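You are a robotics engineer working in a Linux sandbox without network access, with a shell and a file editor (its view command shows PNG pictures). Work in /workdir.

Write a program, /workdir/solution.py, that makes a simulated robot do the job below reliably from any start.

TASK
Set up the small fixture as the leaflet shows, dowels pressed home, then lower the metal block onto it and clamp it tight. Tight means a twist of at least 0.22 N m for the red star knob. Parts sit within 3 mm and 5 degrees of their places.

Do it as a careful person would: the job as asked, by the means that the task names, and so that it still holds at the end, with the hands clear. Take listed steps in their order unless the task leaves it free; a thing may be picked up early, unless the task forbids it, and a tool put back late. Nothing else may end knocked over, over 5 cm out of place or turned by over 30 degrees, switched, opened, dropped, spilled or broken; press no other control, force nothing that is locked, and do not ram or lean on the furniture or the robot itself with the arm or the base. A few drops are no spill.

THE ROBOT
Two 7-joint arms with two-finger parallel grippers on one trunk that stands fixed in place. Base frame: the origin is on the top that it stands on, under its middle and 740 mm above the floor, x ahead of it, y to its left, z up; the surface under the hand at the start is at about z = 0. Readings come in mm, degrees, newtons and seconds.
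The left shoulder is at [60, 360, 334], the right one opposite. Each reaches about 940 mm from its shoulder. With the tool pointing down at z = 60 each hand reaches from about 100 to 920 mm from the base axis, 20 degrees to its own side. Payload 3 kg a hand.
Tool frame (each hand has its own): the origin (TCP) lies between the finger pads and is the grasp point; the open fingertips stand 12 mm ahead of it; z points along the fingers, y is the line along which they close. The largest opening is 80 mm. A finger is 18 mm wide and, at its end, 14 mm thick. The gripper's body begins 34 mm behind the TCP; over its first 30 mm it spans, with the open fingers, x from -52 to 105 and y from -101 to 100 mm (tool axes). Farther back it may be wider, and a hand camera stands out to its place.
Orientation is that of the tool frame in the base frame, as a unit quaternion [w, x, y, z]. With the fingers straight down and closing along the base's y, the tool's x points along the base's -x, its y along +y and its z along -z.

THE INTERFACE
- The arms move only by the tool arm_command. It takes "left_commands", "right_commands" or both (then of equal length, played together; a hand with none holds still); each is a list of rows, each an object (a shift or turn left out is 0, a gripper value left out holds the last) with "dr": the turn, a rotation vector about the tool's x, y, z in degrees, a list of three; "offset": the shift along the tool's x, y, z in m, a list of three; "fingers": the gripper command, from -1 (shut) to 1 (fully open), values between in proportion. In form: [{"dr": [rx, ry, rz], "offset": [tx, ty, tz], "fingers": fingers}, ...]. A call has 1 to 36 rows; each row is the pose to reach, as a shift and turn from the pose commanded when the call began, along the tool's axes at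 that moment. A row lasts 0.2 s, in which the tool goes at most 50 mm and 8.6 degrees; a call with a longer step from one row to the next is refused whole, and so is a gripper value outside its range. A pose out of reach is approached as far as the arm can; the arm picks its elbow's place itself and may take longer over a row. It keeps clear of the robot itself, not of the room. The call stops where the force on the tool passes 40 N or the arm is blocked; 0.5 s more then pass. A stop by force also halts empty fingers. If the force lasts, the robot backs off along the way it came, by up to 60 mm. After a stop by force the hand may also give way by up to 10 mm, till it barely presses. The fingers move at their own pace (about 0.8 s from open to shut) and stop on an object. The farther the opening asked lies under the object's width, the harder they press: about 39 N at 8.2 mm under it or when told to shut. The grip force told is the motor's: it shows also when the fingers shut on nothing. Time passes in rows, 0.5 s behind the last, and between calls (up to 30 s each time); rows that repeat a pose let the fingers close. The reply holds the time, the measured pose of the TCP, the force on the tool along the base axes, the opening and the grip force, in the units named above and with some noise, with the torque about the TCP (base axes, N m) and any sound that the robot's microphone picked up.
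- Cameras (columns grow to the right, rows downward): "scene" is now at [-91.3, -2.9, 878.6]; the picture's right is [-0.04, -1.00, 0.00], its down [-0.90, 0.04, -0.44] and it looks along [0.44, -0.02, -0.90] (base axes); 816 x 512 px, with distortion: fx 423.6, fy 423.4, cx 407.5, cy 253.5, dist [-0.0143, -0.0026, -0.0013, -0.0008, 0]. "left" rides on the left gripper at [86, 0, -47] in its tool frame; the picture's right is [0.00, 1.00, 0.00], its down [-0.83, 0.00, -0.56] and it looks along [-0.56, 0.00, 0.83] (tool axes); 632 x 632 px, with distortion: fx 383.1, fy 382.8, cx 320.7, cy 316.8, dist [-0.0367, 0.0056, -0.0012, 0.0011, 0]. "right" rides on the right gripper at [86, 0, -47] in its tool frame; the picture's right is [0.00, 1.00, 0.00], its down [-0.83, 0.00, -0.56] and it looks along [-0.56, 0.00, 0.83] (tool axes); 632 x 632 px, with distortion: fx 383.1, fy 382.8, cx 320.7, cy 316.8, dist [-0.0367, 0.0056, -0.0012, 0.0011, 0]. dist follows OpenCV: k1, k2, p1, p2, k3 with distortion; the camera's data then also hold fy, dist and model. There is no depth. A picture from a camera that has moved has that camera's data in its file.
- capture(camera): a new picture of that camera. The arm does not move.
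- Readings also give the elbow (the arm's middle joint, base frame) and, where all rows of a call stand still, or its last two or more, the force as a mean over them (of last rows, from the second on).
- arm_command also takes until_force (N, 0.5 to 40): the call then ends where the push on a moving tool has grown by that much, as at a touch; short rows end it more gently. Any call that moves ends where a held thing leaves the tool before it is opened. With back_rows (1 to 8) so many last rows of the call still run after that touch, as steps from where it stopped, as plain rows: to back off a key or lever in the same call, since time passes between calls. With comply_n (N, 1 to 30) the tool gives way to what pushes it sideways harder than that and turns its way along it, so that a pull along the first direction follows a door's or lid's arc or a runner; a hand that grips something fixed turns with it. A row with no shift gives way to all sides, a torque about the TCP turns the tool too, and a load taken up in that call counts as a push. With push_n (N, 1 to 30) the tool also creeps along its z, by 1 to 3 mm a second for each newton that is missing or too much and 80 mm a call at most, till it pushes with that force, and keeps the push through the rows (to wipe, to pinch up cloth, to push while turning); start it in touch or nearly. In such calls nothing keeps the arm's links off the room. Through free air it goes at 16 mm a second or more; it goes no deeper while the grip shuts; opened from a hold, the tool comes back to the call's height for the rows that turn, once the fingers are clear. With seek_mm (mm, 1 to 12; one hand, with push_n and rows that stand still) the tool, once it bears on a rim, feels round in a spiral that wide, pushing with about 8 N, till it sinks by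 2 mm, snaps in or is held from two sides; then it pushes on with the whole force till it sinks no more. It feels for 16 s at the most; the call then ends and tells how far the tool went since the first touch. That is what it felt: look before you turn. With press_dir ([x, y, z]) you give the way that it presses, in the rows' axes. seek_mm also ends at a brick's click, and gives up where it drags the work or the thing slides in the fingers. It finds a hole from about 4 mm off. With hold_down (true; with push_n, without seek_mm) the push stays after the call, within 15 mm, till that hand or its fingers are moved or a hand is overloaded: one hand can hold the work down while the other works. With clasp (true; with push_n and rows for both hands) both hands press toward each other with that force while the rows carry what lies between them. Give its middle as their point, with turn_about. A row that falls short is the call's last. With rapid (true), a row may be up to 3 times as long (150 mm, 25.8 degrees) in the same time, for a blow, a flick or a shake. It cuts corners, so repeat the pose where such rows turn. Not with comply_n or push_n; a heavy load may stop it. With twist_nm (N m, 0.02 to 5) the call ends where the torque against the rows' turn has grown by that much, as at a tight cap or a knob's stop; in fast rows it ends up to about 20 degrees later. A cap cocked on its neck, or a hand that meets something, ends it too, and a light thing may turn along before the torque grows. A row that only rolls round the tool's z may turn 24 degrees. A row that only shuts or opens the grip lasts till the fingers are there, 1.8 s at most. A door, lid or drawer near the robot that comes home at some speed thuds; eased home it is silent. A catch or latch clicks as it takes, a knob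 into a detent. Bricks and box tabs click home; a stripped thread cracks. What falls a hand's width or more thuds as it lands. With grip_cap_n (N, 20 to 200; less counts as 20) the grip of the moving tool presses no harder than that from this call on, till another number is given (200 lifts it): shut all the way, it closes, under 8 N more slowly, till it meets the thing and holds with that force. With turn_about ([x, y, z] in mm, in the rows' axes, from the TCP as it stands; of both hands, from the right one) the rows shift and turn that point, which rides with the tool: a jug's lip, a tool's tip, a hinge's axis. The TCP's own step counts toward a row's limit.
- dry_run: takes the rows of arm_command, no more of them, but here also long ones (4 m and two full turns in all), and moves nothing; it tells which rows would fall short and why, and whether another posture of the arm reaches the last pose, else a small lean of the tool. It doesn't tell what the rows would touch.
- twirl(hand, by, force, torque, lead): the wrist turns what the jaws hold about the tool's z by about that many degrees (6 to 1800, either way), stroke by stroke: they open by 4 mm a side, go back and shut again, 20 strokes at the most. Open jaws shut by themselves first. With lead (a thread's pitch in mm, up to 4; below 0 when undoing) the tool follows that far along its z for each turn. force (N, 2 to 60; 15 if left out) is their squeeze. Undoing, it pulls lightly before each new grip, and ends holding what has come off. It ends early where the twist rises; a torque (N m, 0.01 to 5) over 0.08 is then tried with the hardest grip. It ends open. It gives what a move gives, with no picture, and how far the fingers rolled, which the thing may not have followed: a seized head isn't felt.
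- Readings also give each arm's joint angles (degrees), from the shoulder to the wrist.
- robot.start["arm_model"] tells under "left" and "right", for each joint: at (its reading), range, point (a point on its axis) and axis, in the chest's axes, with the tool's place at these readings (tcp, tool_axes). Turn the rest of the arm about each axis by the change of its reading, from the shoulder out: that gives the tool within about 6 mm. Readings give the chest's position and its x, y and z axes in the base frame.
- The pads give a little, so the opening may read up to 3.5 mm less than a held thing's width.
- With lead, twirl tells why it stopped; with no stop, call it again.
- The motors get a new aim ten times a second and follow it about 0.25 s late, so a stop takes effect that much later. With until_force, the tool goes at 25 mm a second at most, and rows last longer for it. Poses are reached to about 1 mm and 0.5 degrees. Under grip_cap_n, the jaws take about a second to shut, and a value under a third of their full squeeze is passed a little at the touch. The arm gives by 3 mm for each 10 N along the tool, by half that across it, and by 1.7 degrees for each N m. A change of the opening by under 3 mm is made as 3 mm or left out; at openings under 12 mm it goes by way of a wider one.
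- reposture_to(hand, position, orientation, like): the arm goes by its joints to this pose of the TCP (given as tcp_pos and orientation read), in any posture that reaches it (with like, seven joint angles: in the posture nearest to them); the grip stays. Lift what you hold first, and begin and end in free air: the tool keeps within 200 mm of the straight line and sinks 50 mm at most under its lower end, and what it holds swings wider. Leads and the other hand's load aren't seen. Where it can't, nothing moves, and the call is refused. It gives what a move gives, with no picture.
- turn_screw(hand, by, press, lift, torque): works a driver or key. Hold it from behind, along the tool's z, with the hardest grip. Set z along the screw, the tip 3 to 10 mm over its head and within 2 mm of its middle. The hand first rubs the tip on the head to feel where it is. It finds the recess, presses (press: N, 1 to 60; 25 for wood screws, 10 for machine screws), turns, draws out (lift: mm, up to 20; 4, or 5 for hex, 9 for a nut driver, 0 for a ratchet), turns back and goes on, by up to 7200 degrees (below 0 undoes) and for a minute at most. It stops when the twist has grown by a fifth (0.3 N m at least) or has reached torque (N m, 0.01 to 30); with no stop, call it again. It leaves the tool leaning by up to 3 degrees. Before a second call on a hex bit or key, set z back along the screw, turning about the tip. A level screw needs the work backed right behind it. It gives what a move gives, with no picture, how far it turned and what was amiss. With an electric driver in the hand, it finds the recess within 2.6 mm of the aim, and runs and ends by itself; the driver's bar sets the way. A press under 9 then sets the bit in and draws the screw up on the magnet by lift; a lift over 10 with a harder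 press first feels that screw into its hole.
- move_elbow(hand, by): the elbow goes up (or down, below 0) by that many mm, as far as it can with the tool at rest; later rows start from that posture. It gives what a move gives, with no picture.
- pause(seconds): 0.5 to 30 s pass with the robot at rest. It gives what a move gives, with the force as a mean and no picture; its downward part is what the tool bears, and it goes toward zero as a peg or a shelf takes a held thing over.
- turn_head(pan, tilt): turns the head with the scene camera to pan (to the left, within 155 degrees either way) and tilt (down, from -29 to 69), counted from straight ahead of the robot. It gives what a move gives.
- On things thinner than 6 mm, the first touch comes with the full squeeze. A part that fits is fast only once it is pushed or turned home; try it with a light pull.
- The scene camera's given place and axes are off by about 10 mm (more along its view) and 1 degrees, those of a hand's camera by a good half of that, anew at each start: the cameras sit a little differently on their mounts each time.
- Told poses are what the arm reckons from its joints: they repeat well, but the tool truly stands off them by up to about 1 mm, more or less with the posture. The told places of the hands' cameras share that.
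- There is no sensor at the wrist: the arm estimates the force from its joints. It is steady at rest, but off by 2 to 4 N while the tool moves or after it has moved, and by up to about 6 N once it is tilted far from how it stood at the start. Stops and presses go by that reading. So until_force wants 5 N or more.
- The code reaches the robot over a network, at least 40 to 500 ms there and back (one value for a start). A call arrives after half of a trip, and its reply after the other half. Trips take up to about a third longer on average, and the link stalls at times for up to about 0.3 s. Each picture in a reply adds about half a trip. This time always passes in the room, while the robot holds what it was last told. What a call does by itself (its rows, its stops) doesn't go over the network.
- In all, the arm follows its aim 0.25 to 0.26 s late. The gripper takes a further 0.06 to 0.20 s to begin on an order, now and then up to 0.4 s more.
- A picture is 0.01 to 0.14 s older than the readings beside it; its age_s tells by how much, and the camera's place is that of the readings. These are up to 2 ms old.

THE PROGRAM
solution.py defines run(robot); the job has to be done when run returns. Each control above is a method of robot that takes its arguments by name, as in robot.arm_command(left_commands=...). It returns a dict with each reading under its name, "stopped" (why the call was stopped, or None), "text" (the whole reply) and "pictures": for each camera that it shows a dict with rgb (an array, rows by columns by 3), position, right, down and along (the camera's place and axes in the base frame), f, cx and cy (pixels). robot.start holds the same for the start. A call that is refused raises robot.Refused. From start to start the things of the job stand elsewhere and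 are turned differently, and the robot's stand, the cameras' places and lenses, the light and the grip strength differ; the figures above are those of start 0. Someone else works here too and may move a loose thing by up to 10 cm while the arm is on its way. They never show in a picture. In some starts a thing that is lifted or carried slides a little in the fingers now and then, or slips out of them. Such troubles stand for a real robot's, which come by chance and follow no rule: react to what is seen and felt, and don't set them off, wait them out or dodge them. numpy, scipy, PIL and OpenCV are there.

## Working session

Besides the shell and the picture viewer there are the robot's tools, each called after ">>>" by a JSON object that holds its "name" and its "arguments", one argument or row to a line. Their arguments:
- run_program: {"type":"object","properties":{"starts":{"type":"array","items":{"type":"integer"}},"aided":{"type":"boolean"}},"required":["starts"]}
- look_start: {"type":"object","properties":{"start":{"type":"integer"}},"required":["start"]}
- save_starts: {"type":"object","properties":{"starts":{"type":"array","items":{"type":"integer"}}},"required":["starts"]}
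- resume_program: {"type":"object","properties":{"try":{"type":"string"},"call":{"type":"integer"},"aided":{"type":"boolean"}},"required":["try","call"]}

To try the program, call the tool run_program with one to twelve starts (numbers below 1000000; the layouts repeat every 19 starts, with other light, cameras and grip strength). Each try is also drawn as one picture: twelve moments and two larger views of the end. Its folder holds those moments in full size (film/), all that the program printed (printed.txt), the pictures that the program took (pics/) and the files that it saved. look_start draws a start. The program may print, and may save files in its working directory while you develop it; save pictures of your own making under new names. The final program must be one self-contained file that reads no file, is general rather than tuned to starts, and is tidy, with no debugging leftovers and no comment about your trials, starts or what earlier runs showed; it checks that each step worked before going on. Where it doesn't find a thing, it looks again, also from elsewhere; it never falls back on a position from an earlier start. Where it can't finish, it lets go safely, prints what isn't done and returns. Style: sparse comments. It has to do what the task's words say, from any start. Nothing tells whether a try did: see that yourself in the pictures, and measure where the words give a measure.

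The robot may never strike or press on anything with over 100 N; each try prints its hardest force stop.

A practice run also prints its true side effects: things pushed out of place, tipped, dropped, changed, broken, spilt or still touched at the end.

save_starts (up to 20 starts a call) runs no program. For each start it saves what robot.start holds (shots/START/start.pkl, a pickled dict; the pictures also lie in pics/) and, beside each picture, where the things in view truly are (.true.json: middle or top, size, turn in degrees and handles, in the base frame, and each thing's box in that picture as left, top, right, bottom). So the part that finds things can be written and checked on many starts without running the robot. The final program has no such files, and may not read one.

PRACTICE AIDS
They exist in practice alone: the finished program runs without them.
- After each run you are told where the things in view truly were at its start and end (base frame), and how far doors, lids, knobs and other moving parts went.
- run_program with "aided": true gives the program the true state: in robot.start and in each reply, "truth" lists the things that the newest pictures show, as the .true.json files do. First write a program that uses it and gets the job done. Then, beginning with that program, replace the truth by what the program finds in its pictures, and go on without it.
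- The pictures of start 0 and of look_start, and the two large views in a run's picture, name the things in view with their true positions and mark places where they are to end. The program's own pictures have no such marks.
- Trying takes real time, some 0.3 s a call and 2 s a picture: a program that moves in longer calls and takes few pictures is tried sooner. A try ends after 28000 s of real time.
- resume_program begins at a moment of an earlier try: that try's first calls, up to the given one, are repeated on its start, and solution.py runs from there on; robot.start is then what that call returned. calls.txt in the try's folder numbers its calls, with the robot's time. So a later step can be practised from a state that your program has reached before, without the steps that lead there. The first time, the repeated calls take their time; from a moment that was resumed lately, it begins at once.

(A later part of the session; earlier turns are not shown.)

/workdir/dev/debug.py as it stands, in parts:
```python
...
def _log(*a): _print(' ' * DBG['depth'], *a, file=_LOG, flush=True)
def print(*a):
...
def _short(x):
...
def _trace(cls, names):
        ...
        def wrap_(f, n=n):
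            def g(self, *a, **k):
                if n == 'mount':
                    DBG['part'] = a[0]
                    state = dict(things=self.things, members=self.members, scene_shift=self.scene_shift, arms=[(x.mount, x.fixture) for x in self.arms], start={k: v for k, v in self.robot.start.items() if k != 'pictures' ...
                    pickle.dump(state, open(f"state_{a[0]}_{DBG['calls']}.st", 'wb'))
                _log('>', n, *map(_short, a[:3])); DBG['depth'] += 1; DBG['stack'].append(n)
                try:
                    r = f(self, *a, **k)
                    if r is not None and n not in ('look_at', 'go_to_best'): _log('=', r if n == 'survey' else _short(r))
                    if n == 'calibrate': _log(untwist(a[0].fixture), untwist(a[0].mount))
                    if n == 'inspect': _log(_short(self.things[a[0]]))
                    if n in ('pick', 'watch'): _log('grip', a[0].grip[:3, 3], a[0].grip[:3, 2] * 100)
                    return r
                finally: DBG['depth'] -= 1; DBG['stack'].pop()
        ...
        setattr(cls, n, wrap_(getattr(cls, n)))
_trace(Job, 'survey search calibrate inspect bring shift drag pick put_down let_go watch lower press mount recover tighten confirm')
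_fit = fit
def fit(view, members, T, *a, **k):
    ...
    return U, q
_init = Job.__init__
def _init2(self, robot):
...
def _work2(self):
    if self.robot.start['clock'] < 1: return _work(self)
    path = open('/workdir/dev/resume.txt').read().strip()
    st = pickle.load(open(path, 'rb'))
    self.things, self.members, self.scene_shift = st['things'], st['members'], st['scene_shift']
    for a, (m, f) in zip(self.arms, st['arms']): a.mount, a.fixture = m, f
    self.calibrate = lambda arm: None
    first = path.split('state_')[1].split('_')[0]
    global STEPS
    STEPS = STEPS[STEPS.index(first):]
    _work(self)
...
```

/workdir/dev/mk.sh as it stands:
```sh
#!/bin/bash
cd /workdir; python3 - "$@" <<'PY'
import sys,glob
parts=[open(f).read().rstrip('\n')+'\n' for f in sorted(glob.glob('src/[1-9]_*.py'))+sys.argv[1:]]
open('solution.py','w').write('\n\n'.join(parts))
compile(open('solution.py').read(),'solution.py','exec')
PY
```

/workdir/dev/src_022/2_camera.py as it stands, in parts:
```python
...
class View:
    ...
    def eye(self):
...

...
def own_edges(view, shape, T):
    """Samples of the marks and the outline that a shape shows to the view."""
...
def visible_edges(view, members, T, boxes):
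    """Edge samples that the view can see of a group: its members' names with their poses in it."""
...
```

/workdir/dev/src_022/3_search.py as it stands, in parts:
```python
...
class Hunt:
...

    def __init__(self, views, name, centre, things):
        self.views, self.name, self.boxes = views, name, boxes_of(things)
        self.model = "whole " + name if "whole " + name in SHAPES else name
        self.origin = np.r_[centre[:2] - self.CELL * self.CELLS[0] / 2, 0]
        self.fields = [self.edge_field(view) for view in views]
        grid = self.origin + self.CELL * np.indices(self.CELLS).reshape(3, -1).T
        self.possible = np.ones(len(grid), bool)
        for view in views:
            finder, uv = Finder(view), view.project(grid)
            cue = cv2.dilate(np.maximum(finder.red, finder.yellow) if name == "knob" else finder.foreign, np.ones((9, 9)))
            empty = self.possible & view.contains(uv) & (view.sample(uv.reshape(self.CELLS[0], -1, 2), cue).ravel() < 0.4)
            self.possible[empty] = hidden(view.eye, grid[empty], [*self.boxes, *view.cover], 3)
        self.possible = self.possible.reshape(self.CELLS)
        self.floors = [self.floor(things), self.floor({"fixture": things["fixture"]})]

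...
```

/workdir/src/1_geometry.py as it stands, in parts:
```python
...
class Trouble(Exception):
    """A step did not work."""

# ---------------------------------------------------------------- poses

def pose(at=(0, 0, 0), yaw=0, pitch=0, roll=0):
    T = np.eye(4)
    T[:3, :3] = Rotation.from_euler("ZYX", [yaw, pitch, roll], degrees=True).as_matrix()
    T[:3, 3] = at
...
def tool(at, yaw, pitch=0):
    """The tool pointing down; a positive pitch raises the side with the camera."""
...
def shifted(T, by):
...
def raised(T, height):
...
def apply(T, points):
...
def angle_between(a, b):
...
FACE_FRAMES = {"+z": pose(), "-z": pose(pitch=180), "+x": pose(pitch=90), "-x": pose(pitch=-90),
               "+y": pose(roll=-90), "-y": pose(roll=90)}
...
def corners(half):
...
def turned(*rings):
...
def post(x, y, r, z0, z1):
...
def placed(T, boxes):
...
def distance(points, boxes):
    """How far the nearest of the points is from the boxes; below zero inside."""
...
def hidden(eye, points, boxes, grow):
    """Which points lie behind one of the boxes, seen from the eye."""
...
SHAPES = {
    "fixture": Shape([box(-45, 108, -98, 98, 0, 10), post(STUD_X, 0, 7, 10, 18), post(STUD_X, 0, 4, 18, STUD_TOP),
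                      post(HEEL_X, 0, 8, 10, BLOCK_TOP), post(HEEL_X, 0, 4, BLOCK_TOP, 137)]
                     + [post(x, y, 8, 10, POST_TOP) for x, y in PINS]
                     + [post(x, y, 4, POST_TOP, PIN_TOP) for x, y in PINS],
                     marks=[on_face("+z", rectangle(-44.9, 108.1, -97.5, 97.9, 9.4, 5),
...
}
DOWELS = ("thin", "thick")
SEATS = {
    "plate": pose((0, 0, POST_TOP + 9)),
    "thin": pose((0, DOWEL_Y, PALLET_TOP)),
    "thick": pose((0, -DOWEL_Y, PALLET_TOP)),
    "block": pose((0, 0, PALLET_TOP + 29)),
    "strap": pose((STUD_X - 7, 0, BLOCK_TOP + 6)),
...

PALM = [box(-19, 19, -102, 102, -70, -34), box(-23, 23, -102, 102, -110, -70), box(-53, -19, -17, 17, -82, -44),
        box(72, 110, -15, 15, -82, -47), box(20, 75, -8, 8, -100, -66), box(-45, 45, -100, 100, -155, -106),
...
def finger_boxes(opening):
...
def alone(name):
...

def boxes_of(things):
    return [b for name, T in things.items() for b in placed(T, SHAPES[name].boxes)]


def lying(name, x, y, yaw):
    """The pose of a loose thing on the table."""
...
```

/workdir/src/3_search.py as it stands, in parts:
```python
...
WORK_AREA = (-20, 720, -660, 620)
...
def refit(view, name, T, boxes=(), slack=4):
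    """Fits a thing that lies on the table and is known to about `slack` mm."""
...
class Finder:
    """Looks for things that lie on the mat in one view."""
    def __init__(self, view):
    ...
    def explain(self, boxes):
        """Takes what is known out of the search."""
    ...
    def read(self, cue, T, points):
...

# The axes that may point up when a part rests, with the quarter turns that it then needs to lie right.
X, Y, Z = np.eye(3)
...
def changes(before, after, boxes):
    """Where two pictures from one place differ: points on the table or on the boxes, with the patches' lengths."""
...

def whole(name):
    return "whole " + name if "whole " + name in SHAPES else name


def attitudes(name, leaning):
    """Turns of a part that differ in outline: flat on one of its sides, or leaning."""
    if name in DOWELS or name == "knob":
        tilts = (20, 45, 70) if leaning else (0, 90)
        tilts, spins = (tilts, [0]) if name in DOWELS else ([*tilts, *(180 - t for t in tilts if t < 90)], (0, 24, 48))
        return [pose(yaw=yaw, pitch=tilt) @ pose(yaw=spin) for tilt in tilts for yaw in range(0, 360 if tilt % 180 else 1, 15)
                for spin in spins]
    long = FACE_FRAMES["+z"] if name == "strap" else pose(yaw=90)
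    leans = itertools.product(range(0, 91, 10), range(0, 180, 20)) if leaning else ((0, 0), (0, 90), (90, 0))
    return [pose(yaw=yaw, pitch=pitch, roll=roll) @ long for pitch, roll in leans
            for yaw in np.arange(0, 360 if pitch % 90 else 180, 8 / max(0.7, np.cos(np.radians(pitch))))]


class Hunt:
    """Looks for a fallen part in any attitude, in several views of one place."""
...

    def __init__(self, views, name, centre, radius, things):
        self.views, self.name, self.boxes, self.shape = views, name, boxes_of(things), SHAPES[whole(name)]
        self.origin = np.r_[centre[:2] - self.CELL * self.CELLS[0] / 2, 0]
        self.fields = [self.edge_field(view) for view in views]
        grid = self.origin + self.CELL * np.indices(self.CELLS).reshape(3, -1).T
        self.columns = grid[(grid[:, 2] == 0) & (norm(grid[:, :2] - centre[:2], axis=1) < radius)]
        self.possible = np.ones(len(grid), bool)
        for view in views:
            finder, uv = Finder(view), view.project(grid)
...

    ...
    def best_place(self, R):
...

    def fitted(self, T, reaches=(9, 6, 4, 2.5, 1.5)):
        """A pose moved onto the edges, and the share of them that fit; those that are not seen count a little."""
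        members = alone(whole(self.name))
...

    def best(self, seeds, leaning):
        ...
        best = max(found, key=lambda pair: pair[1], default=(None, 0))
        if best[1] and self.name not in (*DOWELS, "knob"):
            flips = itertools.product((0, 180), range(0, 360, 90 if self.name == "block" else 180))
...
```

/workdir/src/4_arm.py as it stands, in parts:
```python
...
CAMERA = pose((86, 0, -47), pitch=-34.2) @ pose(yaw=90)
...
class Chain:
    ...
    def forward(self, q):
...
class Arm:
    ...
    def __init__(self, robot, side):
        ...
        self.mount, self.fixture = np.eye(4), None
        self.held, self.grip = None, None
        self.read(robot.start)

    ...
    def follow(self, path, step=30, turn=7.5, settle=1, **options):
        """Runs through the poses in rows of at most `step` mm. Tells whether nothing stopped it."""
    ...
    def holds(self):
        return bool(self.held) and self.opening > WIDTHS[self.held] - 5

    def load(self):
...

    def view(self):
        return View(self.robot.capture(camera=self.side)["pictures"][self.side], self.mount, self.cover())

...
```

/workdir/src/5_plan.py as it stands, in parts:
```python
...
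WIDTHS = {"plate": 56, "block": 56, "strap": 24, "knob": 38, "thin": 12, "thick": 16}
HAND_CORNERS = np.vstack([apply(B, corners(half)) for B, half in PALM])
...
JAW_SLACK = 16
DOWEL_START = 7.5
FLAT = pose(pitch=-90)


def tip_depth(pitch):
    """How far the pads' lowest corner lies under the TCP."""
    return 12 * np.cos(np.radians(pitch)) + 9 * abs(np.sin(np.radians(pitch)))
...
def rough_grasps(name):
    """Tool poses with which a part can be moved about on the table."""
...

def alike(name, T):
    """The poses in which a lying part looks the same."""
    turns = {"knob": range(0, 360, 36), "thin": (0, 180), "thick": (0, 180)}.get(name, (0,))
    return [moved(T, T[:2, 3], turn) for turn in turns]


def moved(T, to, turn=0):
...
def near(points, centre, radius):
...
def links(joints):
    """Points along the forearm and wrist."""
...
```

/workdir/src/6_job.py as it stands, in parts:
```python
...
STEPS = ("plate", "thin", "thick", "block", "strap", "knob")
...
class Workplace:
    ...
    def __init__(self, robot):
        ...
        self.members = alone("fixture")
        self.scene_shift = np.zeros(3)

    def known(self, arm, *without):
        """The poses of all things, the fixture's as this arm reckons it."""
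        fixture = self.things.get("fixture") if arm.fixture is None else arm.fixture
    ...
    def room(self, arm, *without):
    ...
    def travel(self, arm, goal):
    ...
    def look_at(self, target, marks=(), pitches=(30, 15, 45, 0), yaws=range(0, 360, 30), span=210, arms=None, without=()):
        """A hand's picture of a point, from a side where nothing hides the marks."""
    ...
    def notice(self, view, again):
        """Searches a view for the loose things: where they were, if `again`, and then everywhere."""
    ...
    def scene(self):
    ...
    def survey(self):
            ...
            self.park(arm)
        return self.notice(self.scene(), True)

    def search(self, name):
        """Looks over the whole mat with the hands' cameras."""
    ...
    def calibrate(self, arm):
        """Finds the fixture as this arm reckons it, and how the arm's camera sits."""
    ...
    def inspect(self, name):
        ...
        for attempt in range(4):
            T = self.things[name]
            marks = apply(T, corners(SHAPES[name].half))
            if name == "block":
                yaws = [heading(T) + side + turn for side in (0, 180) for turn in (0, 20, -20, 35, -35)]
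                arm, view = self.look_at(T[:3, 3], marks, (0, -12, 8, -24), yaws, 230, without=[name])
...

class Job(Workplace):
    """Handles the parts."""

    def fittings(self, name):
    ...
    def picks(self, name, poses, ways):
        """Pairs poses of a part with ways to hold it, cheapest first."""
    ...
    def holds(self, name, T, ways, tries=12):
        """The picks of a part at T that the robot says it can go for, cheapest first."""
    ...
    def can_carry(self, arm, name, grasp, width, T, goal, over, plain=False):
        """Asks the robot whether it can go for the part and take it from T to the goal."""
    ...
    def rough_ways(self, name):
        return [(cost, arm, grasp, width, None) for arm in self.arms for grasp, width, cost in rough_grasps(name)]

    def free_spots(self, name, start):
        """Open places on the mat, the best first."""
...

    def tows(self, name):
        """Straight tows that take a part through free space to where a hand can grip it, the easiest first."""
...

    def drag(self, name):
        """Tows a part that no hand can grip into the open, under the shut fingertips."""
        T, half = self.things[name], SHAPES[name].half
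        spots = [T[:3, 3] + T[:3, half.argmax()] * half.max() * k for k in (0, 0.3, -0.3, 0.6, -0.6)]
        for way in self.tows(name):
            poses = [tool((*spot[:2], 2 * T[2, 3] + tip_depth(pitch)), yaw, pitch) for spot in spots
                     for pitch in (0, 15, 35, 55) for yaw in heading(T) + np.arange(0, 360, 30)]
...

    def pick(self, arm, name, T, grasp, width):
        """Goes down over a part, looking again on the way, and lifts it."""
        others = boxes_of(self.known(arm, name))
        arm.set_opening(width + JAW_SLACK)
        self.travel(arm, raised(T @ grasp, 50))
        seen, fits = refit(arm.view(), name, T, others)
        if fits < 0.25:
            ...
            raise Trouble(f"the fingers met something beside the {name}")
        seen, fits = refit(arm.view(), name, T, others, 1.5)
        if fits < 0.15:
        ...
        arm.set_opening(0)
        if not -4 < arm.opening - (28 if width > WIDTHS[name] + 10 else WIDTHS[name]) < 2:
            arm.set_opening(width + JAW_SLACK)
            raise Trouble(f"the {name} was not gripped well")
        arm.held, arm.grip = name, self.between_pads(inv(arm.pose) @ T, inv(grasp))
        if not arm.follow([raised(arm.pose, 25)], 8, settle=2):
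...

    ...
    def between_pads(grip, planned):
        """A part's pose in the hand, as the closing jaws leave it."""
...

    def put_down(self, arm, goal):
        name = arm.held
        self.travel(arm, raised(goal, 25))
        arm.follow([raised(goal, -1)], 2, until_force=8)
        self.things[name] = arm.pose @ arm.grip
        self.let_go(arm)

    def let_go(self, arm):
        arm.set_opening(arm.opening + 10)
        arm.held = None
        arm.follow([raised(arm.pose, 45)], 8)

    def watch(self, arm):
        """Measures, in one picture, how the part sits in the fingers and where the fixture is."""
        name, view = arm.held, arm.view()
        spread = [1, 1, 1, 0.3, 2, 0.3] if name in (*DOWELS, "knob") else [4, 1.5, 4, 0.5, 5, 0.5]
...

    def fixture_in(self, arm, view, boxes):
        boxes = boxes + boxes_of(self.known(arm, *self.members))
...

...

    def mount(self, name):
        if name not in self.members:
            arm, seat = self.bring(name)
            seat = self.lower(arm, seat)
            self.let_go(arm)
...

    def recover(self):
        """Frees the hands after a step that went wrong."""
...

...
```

View /workdir/dev/b.png

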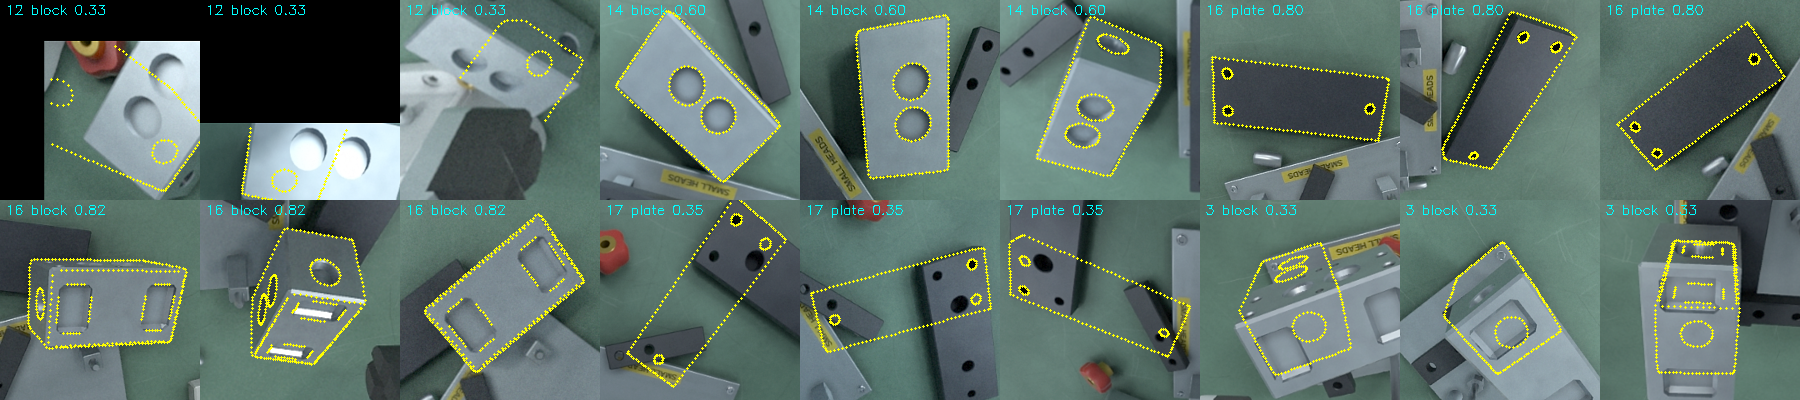

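```bash
cd /workdir; python3 - <<'E'
def sub(p, a, b):
    s=open(p).read(); assert s.count(a)==1, (p,a,s.count(a)); open(p,'w').write(s.replace(a,b))
def between(p, a, b, new):
    s=open(p).read(); i=s.index(a); j=s.index(b,i) if b else len(s); open(p,'w').write(s[:i]+new+s[j:])
p='src/3_search.py'
between(p,'# The axes that may point up','def whole(','''def changes(before, after, known, boxes):
    """Where two pictures from one place differ, outside the known boxes: points on the table or boxes, with their sizes."""
    change = np.log(after.image + 10) - np.log(before.image + 10)
    change = cv2.GaussianBlur(norm(change - np.median(change, (0, 1)), axis=2), (0, 0), 0.8)
    finder = Finder(after)
    finder.explain([(B, half + 8) for B, half in known])
    mask = (change * finder.free > max(0.17, 7 * np.median(change))).astype(np.uint8)
    _, _, stats, middles = cv2.connectedComponentsWithStats(cv2.morphologyEx(mask, cv2.MORPH_CLOSE, np.ones((5, 5))))
    for area, middle in zip(stats[1:, cv2.CC_STAT_AREA], middles[1:]):
        ray = after.pose[:3, :3] @ np.r_[(middle - after.centre) / after.focal, 1]
        points = after.eye + ray * (np.arange(10, 160, 4)[:, None] - after.eye[2]) / ray[2]
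        point = points[hidden(after.eye, points, boxes, 0).argmin()]
        if area > 5 and WORK_AREA[0] < point[0] < WORK_AREA[1] and WORK_AREA[2] < point[1] < WORK_AREA[3]:
            yield point, np.sqrt(area) * norm(point - after.eye) / after.focal[0]


''')
between(p,'def whole(','def attitudes(','')
between(p,'    def fitted(self',None,'''    def fitted(self, T, tilt, reaches=(9, 6, 4, 2.5, 1.5)):
        """A pose moved onto the edges, and the share of them that fit; those that are not seen count a little."""
        members = alone(whole(self.name))
        T, share = fit(self.views, members, T, [8, 8, 8, tilt, tilt, 8], self.boxes, reaches)
        seen = (sum(len(visible_edges(view, members, T, self.boxes)) for view in self.views)
                / max(1, sum(len(own_edges(view, self.shape, T)) for view in self.views)))
        return T, share * seen + 0.3 * (1 - seen)

    def best(self, seeds, leaning):
        ranked = sorted((self.best_place(R) for R in attitudes(self.name, leaning)), key=lambda pair: -pair[0])
        tilt = 8 if leaning or self.name not in DOWELS else 0.5
        found = [self.fitted(T, tilt) for T in [*seeds, *(T for score, T in ranked[:30] if score > 0)]]
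        best = max(found, key=lambda pair: pair[1], default=(None, 0))
        if best[1] and self.name not in ROUND:
            turns = itertools.product((0, 180), range(0, 360, 90 if self.name == "block" else 180))
            best = max((self.fitted(best[0] @ pose(yaw=yaw, pitch=pitch), tilt, (3, 2, 1.5)) for yaw, pitch in turns),
                       key=lambda pair: pair[1])
        return best

    def find(self, seeds):
        """The part's pose, or None."""
        T, share = self.best(seeds, False)
        if share < 0.72:
            leaning, more = self.best([], True)
            if more > share + 0.07:
                T, share = leaning, more
        return T if share > 0.48 else None
''')
sub(p,'if name in DOWELS or name == "knob":','if name in ROUND:')
sub(p,'def __init__(self, views, name, centre, radius, things):','def __init__(self, views, name, centre, things):')
sub(p,'< radius)]','< 18 + 0.5 * self.shape.half.max())]')
p='src/1_geometry.py'
sub(p,'DOWELS = ("thin", "thick")\n','DOWELS = ("thin", "thick")\nROUND = (*DOWELS, "knob")\n')
sub(p,'# ---------------------------------------------------------------- poses\n','# ---------------------------------------------------------------- poses\n\nX, Y, Z = np.eye(3)\n\n')
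sub(p,'def boxes_of(','''def whole(name):
    """The name of the shape that shows a part from all sides."""
    return "whole " + name if "whole " + name in SHAPES else name


def boxes_of(''')
open(p,'a').write('''

def turns_left(name, up):
    """How many quarter turns a part needs to lie right when this direction in it points up."""
    side = np.abs(up).argmax()
    return QUARTER_TURNS[name][side + (side == 2 and up[2] < 0)]


def lies_right(name, T):
    right = lying(name, 0, 0, 0)
    return (turns_left(name, T[2, :3]) == 0 and abs(T[2, 3] - right[2, 3]) < 3
            and abs(angle_between(T[:3, 2] * np.sign(T[2, 2] + 1e-9), Z) - angle_between(right[:3, 2], Z)) < 8)
''')
sub(p,'PALM = [','''# The quarter turns that a part needs to lie right, with its x, y, +z or -z up.
QUARTER_TURNS = {"plate": (2, 1, 0, 2), "block": (2, 1, 0, 2), "strap": (1, 2, 0, 0), "knob": (1, 1, 0, 2),
                 "thin": (0, 0, 1, 1), "thick": (0, 0, 1, 1)}

PALM = [''')
p='src/4_arm.py'
sub(p,'self.held, self.grip = None, None','self.held, self.grip, self.gripped = None, None, 0')
sub(p,'self.opening > WIDTHS[self.held] - 5','self.opening > self.gripped - 4')
sub(p,'    def view(self):','''    def body(self):
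        """Rough boxes around the arm's links."""
        tip, _, (points,), _ = self.chain.forward(self.joints[None])
        joints = [points[1], points[3], points[5], tip[0]]
        return [post(x, y, 65, z - 65, z + 65) for a, b in zip(joints, joints[1:]) for x, y, z in np.linspace(a, b, 6)]

    def view(self):''')
p='src/5_plan.py'
sub(p,'def alike(name, T):','''def hand_fits(T, opening, points):
    """Whether the hand at T stays off the table, and its fingers off the points."""
    fingers = placed(T, finger_boxes(opening) + finger_boxes(opening + JAW_SLACK))
    return (apply(T, HAND_CORNERS)[:, 2].min() > 4 and min(apply(B, corners(half))[:, 2].min() for B, half in fingers) > 1
            and distance(points, fingers) > 1)


def any_grasps(name, T, points):
    """Tool poses in the frame of a part that lies anyhow, among the points: pose, width and cost."""
    half, up = SHAPES[name].half, T[2, :3]
    if name in ROUND:
        axes = [np.cross(Z, up)] if abs(up[2]) < 0.95 else [pose(yaw=yaw)[:3, 0] for yaw in range(0, 180, 30)]
    else:
        axes = [axis for axis in (X, Y, Z) if half @ axis < 32 and abs(up @ axis) < 0.75]
    pad = np.array(list(itertools.product(range(-8, 9, 4), [0], range(-8, 13, 4))))
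    inner = np.array([[-19, -19, -4], half]) if name == "knob" else np.array([-half, half])
    for y, pitch in itertools.product([axis * side / norm(axis) for axis in axes for side in (1, -1)], ROUGH_PITCHES):
        width, first = 2 * (half[0] if name in ROUND else half @ np.abs(y)), Z if abs(y[2]) < 0.5 else X
        down, grasp, found = y * (up @ y) - up, np.eye(4), []
        grasp[:3, :3] = np.array([np.cross(y, down / norm(down)), y, down / norm(down)]).T @ pose(pitch=pitch)[:3, :3]
        steps = [np.outer(np.linspace(-1, 1, 13) * (np.abs(way) @ half + 3), way) for way in (first, np.cross(y, first))]
        for at in (steps[0][:, None] + steps[1]).reshape(-1, 3):
            touch = apply(shifted(grasp, at), pad)
            overlap = ((touch > inner[0]) & (touch < inner[1])).all(1).mean()
            if overlap > 0.35:
                found.append((norm(at) / 15 + 4 * (1 - overlap), shifted(grasp, at)))
        for cost, G in sorted(found, key=lambda pair: pair[0]):
            if distance(SHAPES[name].points, placed(G, PALM)) > 3 and hand_fits(T @ G, width, points):
                yield G, width, cost + abs(pitch) / 40


def turnings(name, T, points):
    """Grasps of a fallen part, each with an attitude in which it can then be set down; the most helpful first."""
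    half, found = SHAPES[name].half, {}
    for grasp, width, cost in any_grasps(name, T, points):
        y = grasp[:3, 1]
        first = Z if abs(y[2]) < 0.5 else X
        for up, short in itertools.product((first, -first, np.cross(y, first), np.cross(first, y)), (0, 7, -7, 14, -14)):
            tipping = np.degrees(np.arctan2(np.abs(np.cross(y, up)) @ half, np.abs(up) @ half))
            key, rest = (*grasp[:3, :3].round(2).flat, *up.round(2)), np.eye(4)
            rest[:3, :3] = pose(pitch=short)[:3, :3] @ np.array([np.cross(y, up), y, up])
            rest[2, 3] = -apply(rest, BODIES[name])[:, 2].min()
            tilt = angle_between((rest @ grasp)[:3, 2], -Z)
            total = cost + 20 * turns_left(name, up) + abs(short) / 7 + tilt / 40
            if abs(short) < tipping / 2 and tilt < 60 and total < found.get(key, [np.inf])[0] and hand_fits(rest @ grasp, width, []):
                found[key] = total, grasp, width, rest
    most = turns_left(name, T[2, :3]) if T[2, 3] + apply(T, BODIES[name] * 1)[:, 2].min() < 0 else 2
    return [option[1:] for option in sorted(found.values(), key=lambda option: option[0]) if turns_left(name, option[3][2, :3]) <= most]


def alike(name, T):''')
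sub(p,'''    most = turns_left(name, T[2, :3]) if T[2, 3] + apply(T, BODIES[name] * 1)[:, 2].min() < 0 else 2
    return [option[1:] for option in sorted(found.values(), key=lambda option: option[0]) if turns_left(name, option[3][2, :3]) <= most]
''','''    return [option[1:] for option in sorted(found.values(), key=lambda option: option[0])]
''')
sub(p,'FLAT = pose(pitch=-90)\n','''FLAT = pose(pitch=-90)
ROUGH_PITCHES = (-45, -35, -27, -22, -12, 0, 20, 35, 45, 50)
BODIES = {name: SHAPES[whole(name)].hull for name in WIDTHS}
BODIES["knob"] = np.vstack([BODIES["knob"], turned((-11.5, 8.5))])
''')
sub(p,'''for turn in turns]''','''for turn in (turns if lies_right(name, T) else (0,))]''')

p='src/6_job.py'
sub(p,'''        self.scene_shift = np.zeros(3)
''','''        self.scene_shift = np.zeros(3)
        self.overview = None
        self.fallen = set()
''')
sub(p,'''        return self.notice(self.scene(), True)
''','''        view = self.scene()
        missed = self.notice(view, True)
        self.overview = view, dict(self.things), [B for arm in self.arms for B in arm.body()]
        return missed
''')
sub(p,'''

class Job(Workplace):''','''
    def hunt(self, name, spot, seeds):
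        """Looks at a spot from three sides for a part in any attitude. Gives its pose, or None."""
        half, views = SHAPES[name].half, []
        self.things[name] = pose(spot + (0, 0, half.max() - 10)) @ FACE_FRAMES["+" + "xyz"[half.argmax()]]
        for side in (0, 120, 240):
            with contextlib.suppress(Trouble):
                arm, view = self.look_at(spot + (0, 0, 8), (), (0, 15, -12, 30), range(side - 40, side + 41, 20),
                                         200 + 1.3 * half.max(), without=[name])
                view.pose = self.things["fixture"] @ inv(arm.fixture) @ view.pose
                views.append(view)
        del self.things[name]
        things = {**self.things, **{member: self.things["fixture"] @ seat for member, seat in self.members.items()}}
        seeds = [T for T in seeds if norm(T[:2, 3] - spot[:2]) < 60]
        return Hunt(views, name, spot, things).find(seeds) if len(views) > 1 else None

    def likely_spots(self, name):
        """Where a fallen part may be: where it shows on the mat, where the scene has changed, and about the fixture."""
        (before, stood, arms), last = self.overview, self.things.get(name)
        if name not in self.survey():
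            yield self.things[name][:3, 3]
        after, stand, arms_now = self.overview
        known = [B for things in (stood, {**stand, name: np.eye(4)}) for other, T in things.items()
                 for B in boxes_of({other: T}) if other != "fixture"]
        fixture, size = self.things["fixture"], 2.7 * np.sqrt(np.sort(SHAPES[name].half)[1:].prod())
        found = changes(before, after, known + arms + arms_now, boxes_of(self.known(self.arms[0], name)))
        for spot, _ in sorted(found, key=lambda pair: abs(np.log(pair[1] / size)) + norm(pair[0] - fixture[:3, 3]) / 300)[:3]:
            yield spot
        if last is not None:
            yield last[:3, 3]
        yield from apply(fixture, [SEATS[name][:3, 3], (65, 35, 10), (65, -35, 10), (130, 0, 10), (0, 0, 10)])
        self.search(name)
        yield self.things[name][:3, 3]

    def locate(self, name):
        """Finds a part that has fallen."""
        seeds = [self.things["fixture"] @ raised(SEATS[name], 3)] + [T for other, T in self.things.items() if other == name]
        tried = []
        for spot in self.likely_spots(name):
            if all(norm(spot - other) > 15 for other in tried):
                tried.append(spot)
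                T = self.hunt(name, spot, seeds)
                if T is not None:
                    self.things[name] = T
                    return T
        raise Trouble(f"the {name} is nowhere to be seen")


class Job(Workplace):''')
sub(p,'''        return [(cost, arm, grasp, width, None) for arm in self.arms for grasp, width, cost in rough_grasps(name)]
''','''        T = self.things[name]
        found = rough_grasps(name) if lies_right(name, T) else list(any_grasps(name, T, []))[::15]
        return [(cost, arm, grasp, width, None) for grasp, width, cost in found for arm in self.arms]
''')
sub(p,'''    def tows(self, name):''','''    def turn_over(self, name):
        """Sets a fallen part down on the open mat, as near to its right attitude as one grasp allows."""
        T = self.things[name]
        spots = self.free_spots(name, T[:2, 3])[:24:3]
        for grasp, width, rest in turnings(name, T, near(self.room(self.arms[0], name).points, T[:3, 3], 150)):
            for _, _, arm, *_ in self.holds(name, T, [(0, arm, grasp, width, None) for arm in self.arms]):
                goals = [moved(rest, spot, turn) for spot in spots for turn in range(0, 360, 30)]
                for _, goal, *_ in self.picks(name, goals, [(0, arm, grasp, width, None)])[:6]:
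                    if self.can_carry(arm, name, grasp, width, T, goal, 25):
                        self.pick(arm, name, T, grasp, width)
                        self.put_down(arm, goal @ grasp)
                        return True
        return False

    def is_seated(self, name, T):
        off = inv(self.things["fixture"] @ SEATS[name]) @ T
        upright = abs(off[2, 2]) if QUARTER_TURNS[name][2] == QUARTER_TURNS[name][3] else off[2, 2]
        return (norm(off[:2, 3]) < 2.5 and -3 < off[2, 3] < (13 if name in ROUND else 2) and upright > np.cos(np.radians(5))
                and (name in ROUND or angle_between(off[:3, 0], X) < 4))

    def set_right(self, name):
        """Turns a fallen part until it lies on the mat as it should, unless it has fallen into its place."""
        for _ in range(6):
            T = self.locate(name)
            if self.is_seated(name, T):
                self.members[name] = SEATS[name]
                del self.things[name]
            if name in self.members or lies_right(name, T):
                return self.fallen.remove(name)
            if not self.turn_over(name):
                self.drag(name)
        raise Trouble(f"the {name} cannot be set right")

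    def tows(self, name):''')
sub(p,'tool((*spot[:2], 2 * T[2, 3] + tip_depth(pitch)), yaw, pitch)','tool((*spot[:2], top + tip_depth(pitch)), yaw, pitch)')
sub(p,'''        T, half = self.things[name], SHAPES[name].half
''','''        T, half = self.things[name], SHAPES[name].half
        top = apply(T, BODIES[name])[:, 2].max()
''')
sub(p,'''        others = boxes_of(self.known(arm, name))
        arm.set_opening''','''        others, model = boxes_of(self.known(arm, name)), whole(name) if name in self.fallen else name
        arm.set_opening''')
sub(p,'refit(arm.view(), name, T, others)','refit(arm.view(), model, T, others)')
sub(p,'refit(arm.view(), name, T, others, 1.5)','refit(arm.view(), model, T, others, 1.5)')
sub(p,'if not -4 < arm.opening - (28 if width > WIDTHS[name] + 10 else WIDTHS[name]) < 2:','if arm.opening < width - 12 or np.abs(arm.opening + 1 - 2 * SHAPES[name].half).min() > 3:')
sub(p,'arm.held, arm.grip = name, self.between_pads(inv(arm.pose) @ T, inv(grasp))','arm.held, arm.grip, arm.gripped = name, self.between_pads(inv(arm.pose) @ T, inv(grasp)), arm.opening')
between(p,'    def put_down(','    def let_go(','''    def put_down(self, arm, goal):
        """Sets the held part down on the table, in the attitude that it was to have with the tool at the goal."""
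        name, place = arm.held, goal @ arm.grip
        self.travel(arm, raised(goal, 25))
        if name in self.fallen and self.find_grip(arm, arm.view()):
            corrected = place @ inv(arm.grip)
            if hand_fits(corrected, arm.opening, []):
                goal = corrected
        arm.follow([raised(goal, 12), raised(goal, -3)], 2, until_force=8)
        if not arm.holds():
            raise Trouble(f"the {name} slipped out")
        self.things[name] = arm.pose @ arm.grip
        self.let_go(arm)

''')
between(p,'    def watch(self, arm):','    def fixture_in(','''    def find_grip(self, arm, view):
        """Measures how the part sits in the fingers. Tells whether it was seen."""
        name = arm.held
        spread = [1, 1, 1, 0.3, 2, 0.3] if name in ROUND else [4, 1.5, 4, 0.5, 5, 0.5]
        members, part, fits = alone(whole(name) if name in self.fallen else name), None, 0
        for slide in (0, -3, 3, -7, 7):
            for side, tilt in itertools.product((0, -2.5, 2.5), (0, -5, 5, -10, 10, -16, 16)) if fits < 0.8 else ():
                start = arm.pose @ pose(CAMERA[:3, 1] * slide + (0, side, 0), pitch=tilt) @ arm.grip
                T, share = fit([view], members, start, spread, (), (9, 6, 3, 2, 1.5), arm.pose)
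                if share - abs(tilt) / 300 > fits + 0.02:
                    part, fits = T, share - abs(tilt) / 300
        print("watch", round(fits, 2))
        if fits > 0.35:
            arm.grip = inv(arm.pose) @ part
        return fits > 0.35

    def watch(self, arm):
        """Measures, in one picture, how the part sits in the fingers and where the fixture is."""
        view = arm.view()
        if not (arm.holds() and self.find_grip(arm, view)):
            raise Trouble(f"the {arm.held} does not sit in the fingers")
        return self.fixture_in(arm, view, placed(arm.pose, arm.load()))

''')
s=open(p).read().replace('(*DOWELS, "knob")','ROUND'); open(p,'w').write(s)
sub(p,'''    def mount(self, name):
''','''    def mount(self, name):
        if name in self.fallen:
            self.set_right(name)
''')
between(p,'    def recover(self):',None,'''    def recover(self, name):
        """Frees the hands after a step that went wrong. The part may then lie anyhow."""
        if name not in self.members:
            self.fallen.add(name)
        for arm in self.arms:
            arm.read(self.robot.pause(seconds=0.5))
            if not arm.holds():
                arm.held = None
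            if arm.pose[2, 3] < 250:
                arm.follow([raised(arm.pose, 30 if arm.held else 60)], 8)
            if arm.held:
                self.put_down(arm, self.things[arm.held] @ inv(arm.grip))

    def prepare(self):
        """Finds the fixture with the head's camera, and then exactly with each hand's."""
        for arm in self.arms:
            arm.follow([raised(arm.pose, arm.home[2, 3] - arm.pose[2, 3])])
        self.survey()
        for pan, tilt in ((0, 62), (0, 52), (12, 66), (-12, 66)):
            if not {"fixture", "leaflet"} <= self.things.keys():
                self.robot.turn_head(pan=pan, tilt=tilt)
                self.survey()
        if "fixture" not in self.things:
            raise Trouble("the fixture is nowhere to be seen")
        for arm in self.arms:
            self.calibrate(arm)

    def work(self):
        self.prepare()
        for name in STEPS:
            for attempt in range(10):
                try:
                    if attempt:
                        self.recover(name)
                    self.mount(name)
                    break
                except Trouble as trouble:
                    print("trouble:", trouble)
            else:
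                return
        self.survey()
        print("Done")


def run(robot):
    Job(robot).work()
''')
p='dev/debug.py'
sub(p,"mount recover tighten confirm')","mount recover tighten confirm locate hunt turn_over set_right')")
sub(p,"if n == 'inspect':","if n == 'hunt' and r is not None: _log('up', r[2, :3] * 100)\n                    if n == 'inspect':")
sub(p,"_init = Job.__init__","""_best = Hunt.best
def _best2(self, seeds, leaning):
    T, q = _best(self, seeds, leaning); _log('PRINT best', leaning, _short(T), T is not None and T[2, :3] * 100, 'q %.2f' % q); return T, q
Hunt.best = _best2
_init = Job.__init__""")
sub(p,"    self.calibrate = lambda arm: None\n","    self.prepare = self.survey\n")
E
grep -n "def load" -A2 src/4_arm.py; cat > dev/t24.py <<'E'
from ov import *
import time
for name,Ts in dict(knob=[pose((300,0,18),0,90),pose((300,0,11.5),0,180),pose((300,0,14.7),0,39)],block=[pose((300,0,28),0,90),pose((300,0,52),0,0,90),pose((300,0,29),0,180)],
   plate=[pose((300,0,9),0,180),pose((300,0,79),0,0,90),pose((300,0,28),0,90)],strap=[pose((300,0,12),0,0,90),pose((300,0,49),0,90),pose((300,0,17),0,13)],thin=[pose((300,0,14)),pose((300,0,16),0,90)]).items():
    for T in Ts:
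        t=time.time(); r=turnings(name,T,[])
        print(name,T[2,:3],turns_left(name,T[2,:3]),lies_right(name,T),len(r),'%.1fs'%(time.time()-t),[(turns_left(name,x[2][2,:3]),round(angle_between((T@x[0])[:3,2],-Z)*np.sign((T@x[0])[2,0])),round(angle_between((x[2]@x[0])[:3,2],-Z)*np.sign((x[2]@x[0])[2,0])),x[0][:3,3].round().tolist()) for x in r[:3]], sum(turns_left(name,x[2][2,:3])<turns_left(name,T[2,:3]) for x in r))
E
cd dev; python3 t24.py
```

```text
143:    def load(self):
144-        return placed(self.grip, SHAPES[self.held].boxes) if self.held else []
145-
knob [-1.  0.  0.] 1 False 28 2.4s [(0, -35, 48, [-11.0, 0.0, 5.0]), (0, -27, 49, [-4.0, 0.0, 2.0]), (0, 50, -26, [0.0, 0.0, 5.0])] 5
knob [-0.  0. -1.] 2 False 136 6.5s [(1, -27, 56, [0.0, -4.0, -5.0]), (1, -27, 56, [0.0, 4.0, -5.0]), (1, 50, -33, [-4.0, 0.0, -5.0])] 40
knob [-0.63  0.    0.78] 0 False 23 2.5s [(0, 0, 39, [0.0, 0.0, 5.0]), (0, 35, -4, [0.0, 0.0, 2.0]), (0, -22, 17, [0.0, 0.0, 5.0])] 0
block [-1.  0.  0.] 2 False 36 4.2s [(1, -35, 55, [-16.0, 0.0, 0.0]), (1, -35, 55, [-16.0, 0.0, 0.0]), (1, -27, 56, [-10.0, 0.0, 0.0])] 16
block [0. 1. 0.] 1 False 72 7.1s [(0, 50, -40, [0.0, 0.0, 21.0]), (0, 45, -45, [0.0, -9.0, 21.0]), (0, -45, 45, [0.0, 28.0, 11.0])] 8
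block [-0.  0. -1.] 2 False 36 4.1s [(1, -35, 55, [0.0, 0.0, -16.0]), (1, -35, 55, [0.0, 0.0, -16.0]), (1, -27, 56, [0.0, 0.0, -11.0])] 16
plate [-0.  0. -1.] 2 False 22 3.0s [(1, 35, -55, [0.0, 0.0, -8.0]), (1, 35, -55, [0.0, 0.0, -8.0]), (1, 45, -45, [0.0, 27.0, -8.0])] 6
plate [0. 1. 0.] 1 False 70 6.3s [(0, 50, -26, [0.0, 0.0, 0.0]), (0, 45, -31, [0.0, 0.0, 2.0]), (0, -45, 45, [0.0, 27.0, 8.0])] 7
plate [-1.  0.  0.] 2 False 32 3.6s [(1, -35, 55, [-16.0, 0.0, 0.0]), (1, -35, 55, [-16.0, 0.0, 0.0]), (1, -27, 56, [-10.0, 0.0, 0.0])] 12
strap [0. 1. 0.] 2 False 22 2.5s [(1, 45, -45, [0.0, 5.0, 0.0]), (1, 45, -45, [0.0, 5.0, 0.0]), (1, 50, -40, [-9.0, 8.0, 0.0])] 6
strap [-1.  0.  0.] 1 False 66 5.6s [(0, -45, 31, [0.0, 0.0, 0.0]), (0, -45, 31, [0.0, 0.0, 0.0]), (0, -35, 48, [0.0, 0.0, 6.0])] 12
strap [-0.22  0.    0.97] 0 False 27 3.1s [(0, -12, 1, [0.0, 0.0, 7.0]), (0, 0, -13, [0.0, 0.0, 9.0]), (0, 0, 13, [0.0, 0.0, 9.0])] 0
thin [0. 0. 1.] 1 False 120 11.9s [(0, 50, -26, [4.0, -6.0, 3.0]), (0, 50, -26, [-4.0, 6.0, 3.0]), (0, 50, -26, [6.0, -4.0, 3.0])] 24
thin [-1.  0.  0.] 0 False 20 2.7s [(0, 0, 0, [-7.0, 0.0, 0.0]), (0, 0, 0, [-8.0, 0.0, 0.0]), (0, -12, -12, [-9.0, 0.0, 0.0])] 0
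```

```bash
cd /workdir; python3 - <<'E'
def sub(p, a, b):
    s=open(p).read(); assert s.count(a)==1, (p,a,s.count(a)); open(p,'w').write(s.replace(a,b))
p='src/5_plan.py'
sub(p,'''    pad = np.array(list(itertools.product(range(-8, 9, 4), [0], range(-8, 13, 4))))
    inner = np.array([[-19, -19, -4], half]) if name == "knob" else np.array([-half, half])
''','''    pad = np.array(list(itertools.product(range(-8, 9, 2), [0], range(-7, 12, 2))))
    # The pads touch a round part only near its axis.
    low, high, full = ((-4, -4, -4 if name == "knob" else -10), (4, 4, 10), 0.35) if name in ROUND else (-half, half, 1)
''')
sub(p,'''            overlap = ((touch > inner[0]) & (touch < inner[1])).all(1).mean()
            if overlap > 0.35:
''','''            overlap = ((touch > low) & (touch < high)).all(1).mean() / full
            if overlap > (0.55 if name in ROUND else 0.35):
''')
sub(p,'abs(short) / 7','abs(short) / 4')
E
cd dev; python3 t24.py | grep -E "^(knob|thin|plate)"; cd ..; dev/mk.sh dev/debug.py
```

```text
knob [-1.  0.  0.] 1 False 24 1.1s [(0, 50, -33, [-4.0, 0.0, 12.0]), (0, -27, 49, [0.0, 0.0, 5.0]), (0, -22, 54, [-4.0, 0.0, 7.0])] 4
knob [-0.  0. -1.] 2 False 126 2.8s [(1, -27, 56, [2.0, -4.0, -5.0]), (1, -27, 56, [-2.0, 4.0, -5.0]), (1, -27, 56, [4.0, -2.0, -5.0])] 30
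knob [-0.63  0.    0.78] 0 False 19 0.9s [(0, 35, -4, [0.0, 0.0, 2.0]), (0, -27, 12, [4.0, 0.0, 5.0]), (0, -22, 17, [0.0, 0.0, 5.0])] 0
plate [-0.  0. -1.] 2 False 22 2.9s [(1, 35, -55, [0.0, 0.0, -8.0]), (1, 35, -55, [0.0, 0.0, -8.0]), (1, 45, -45, [0.0, 27.0, -8.0])] 6
plate [0. 1. 0.] 1 False 70 6.5s [(0, -45, 45, [0.0, 27.0, 8.0]), (0, 50, -33, [0.0, 14.0, 6.0]), (0, 45, -31, [0.0, 0.0, 2.0])] 7
plate [-1.  0.  0.] 2 False 32 3.9s [(1, -35, 55, [-16.0, 0.0, 0.0]), (1, -35, 55, [-16.0, 0.0, 0.0]), (1, -45, 45, [-21.0, 0.0, 0.0])] 12
thin [0. 0. 1.] 1 False 120 12.0s [(0, 50, -26, [4.0, -6.0, 3.0]), (0, 50, -26, [-4.0, 6.0, 3.0]), (0, 50, -26, [6.0, -4.0, 3.0])] 24
thin [-1.  0.  0.] 0 False 20 2.5s [(0, 0, 0, [-7.0, 0.0, 0.0]), (0, 0, 0, [-8.0, 0.0, 0.0]), (0, -12, -12, [-9.0, 0.0, -3.0])] 0
```

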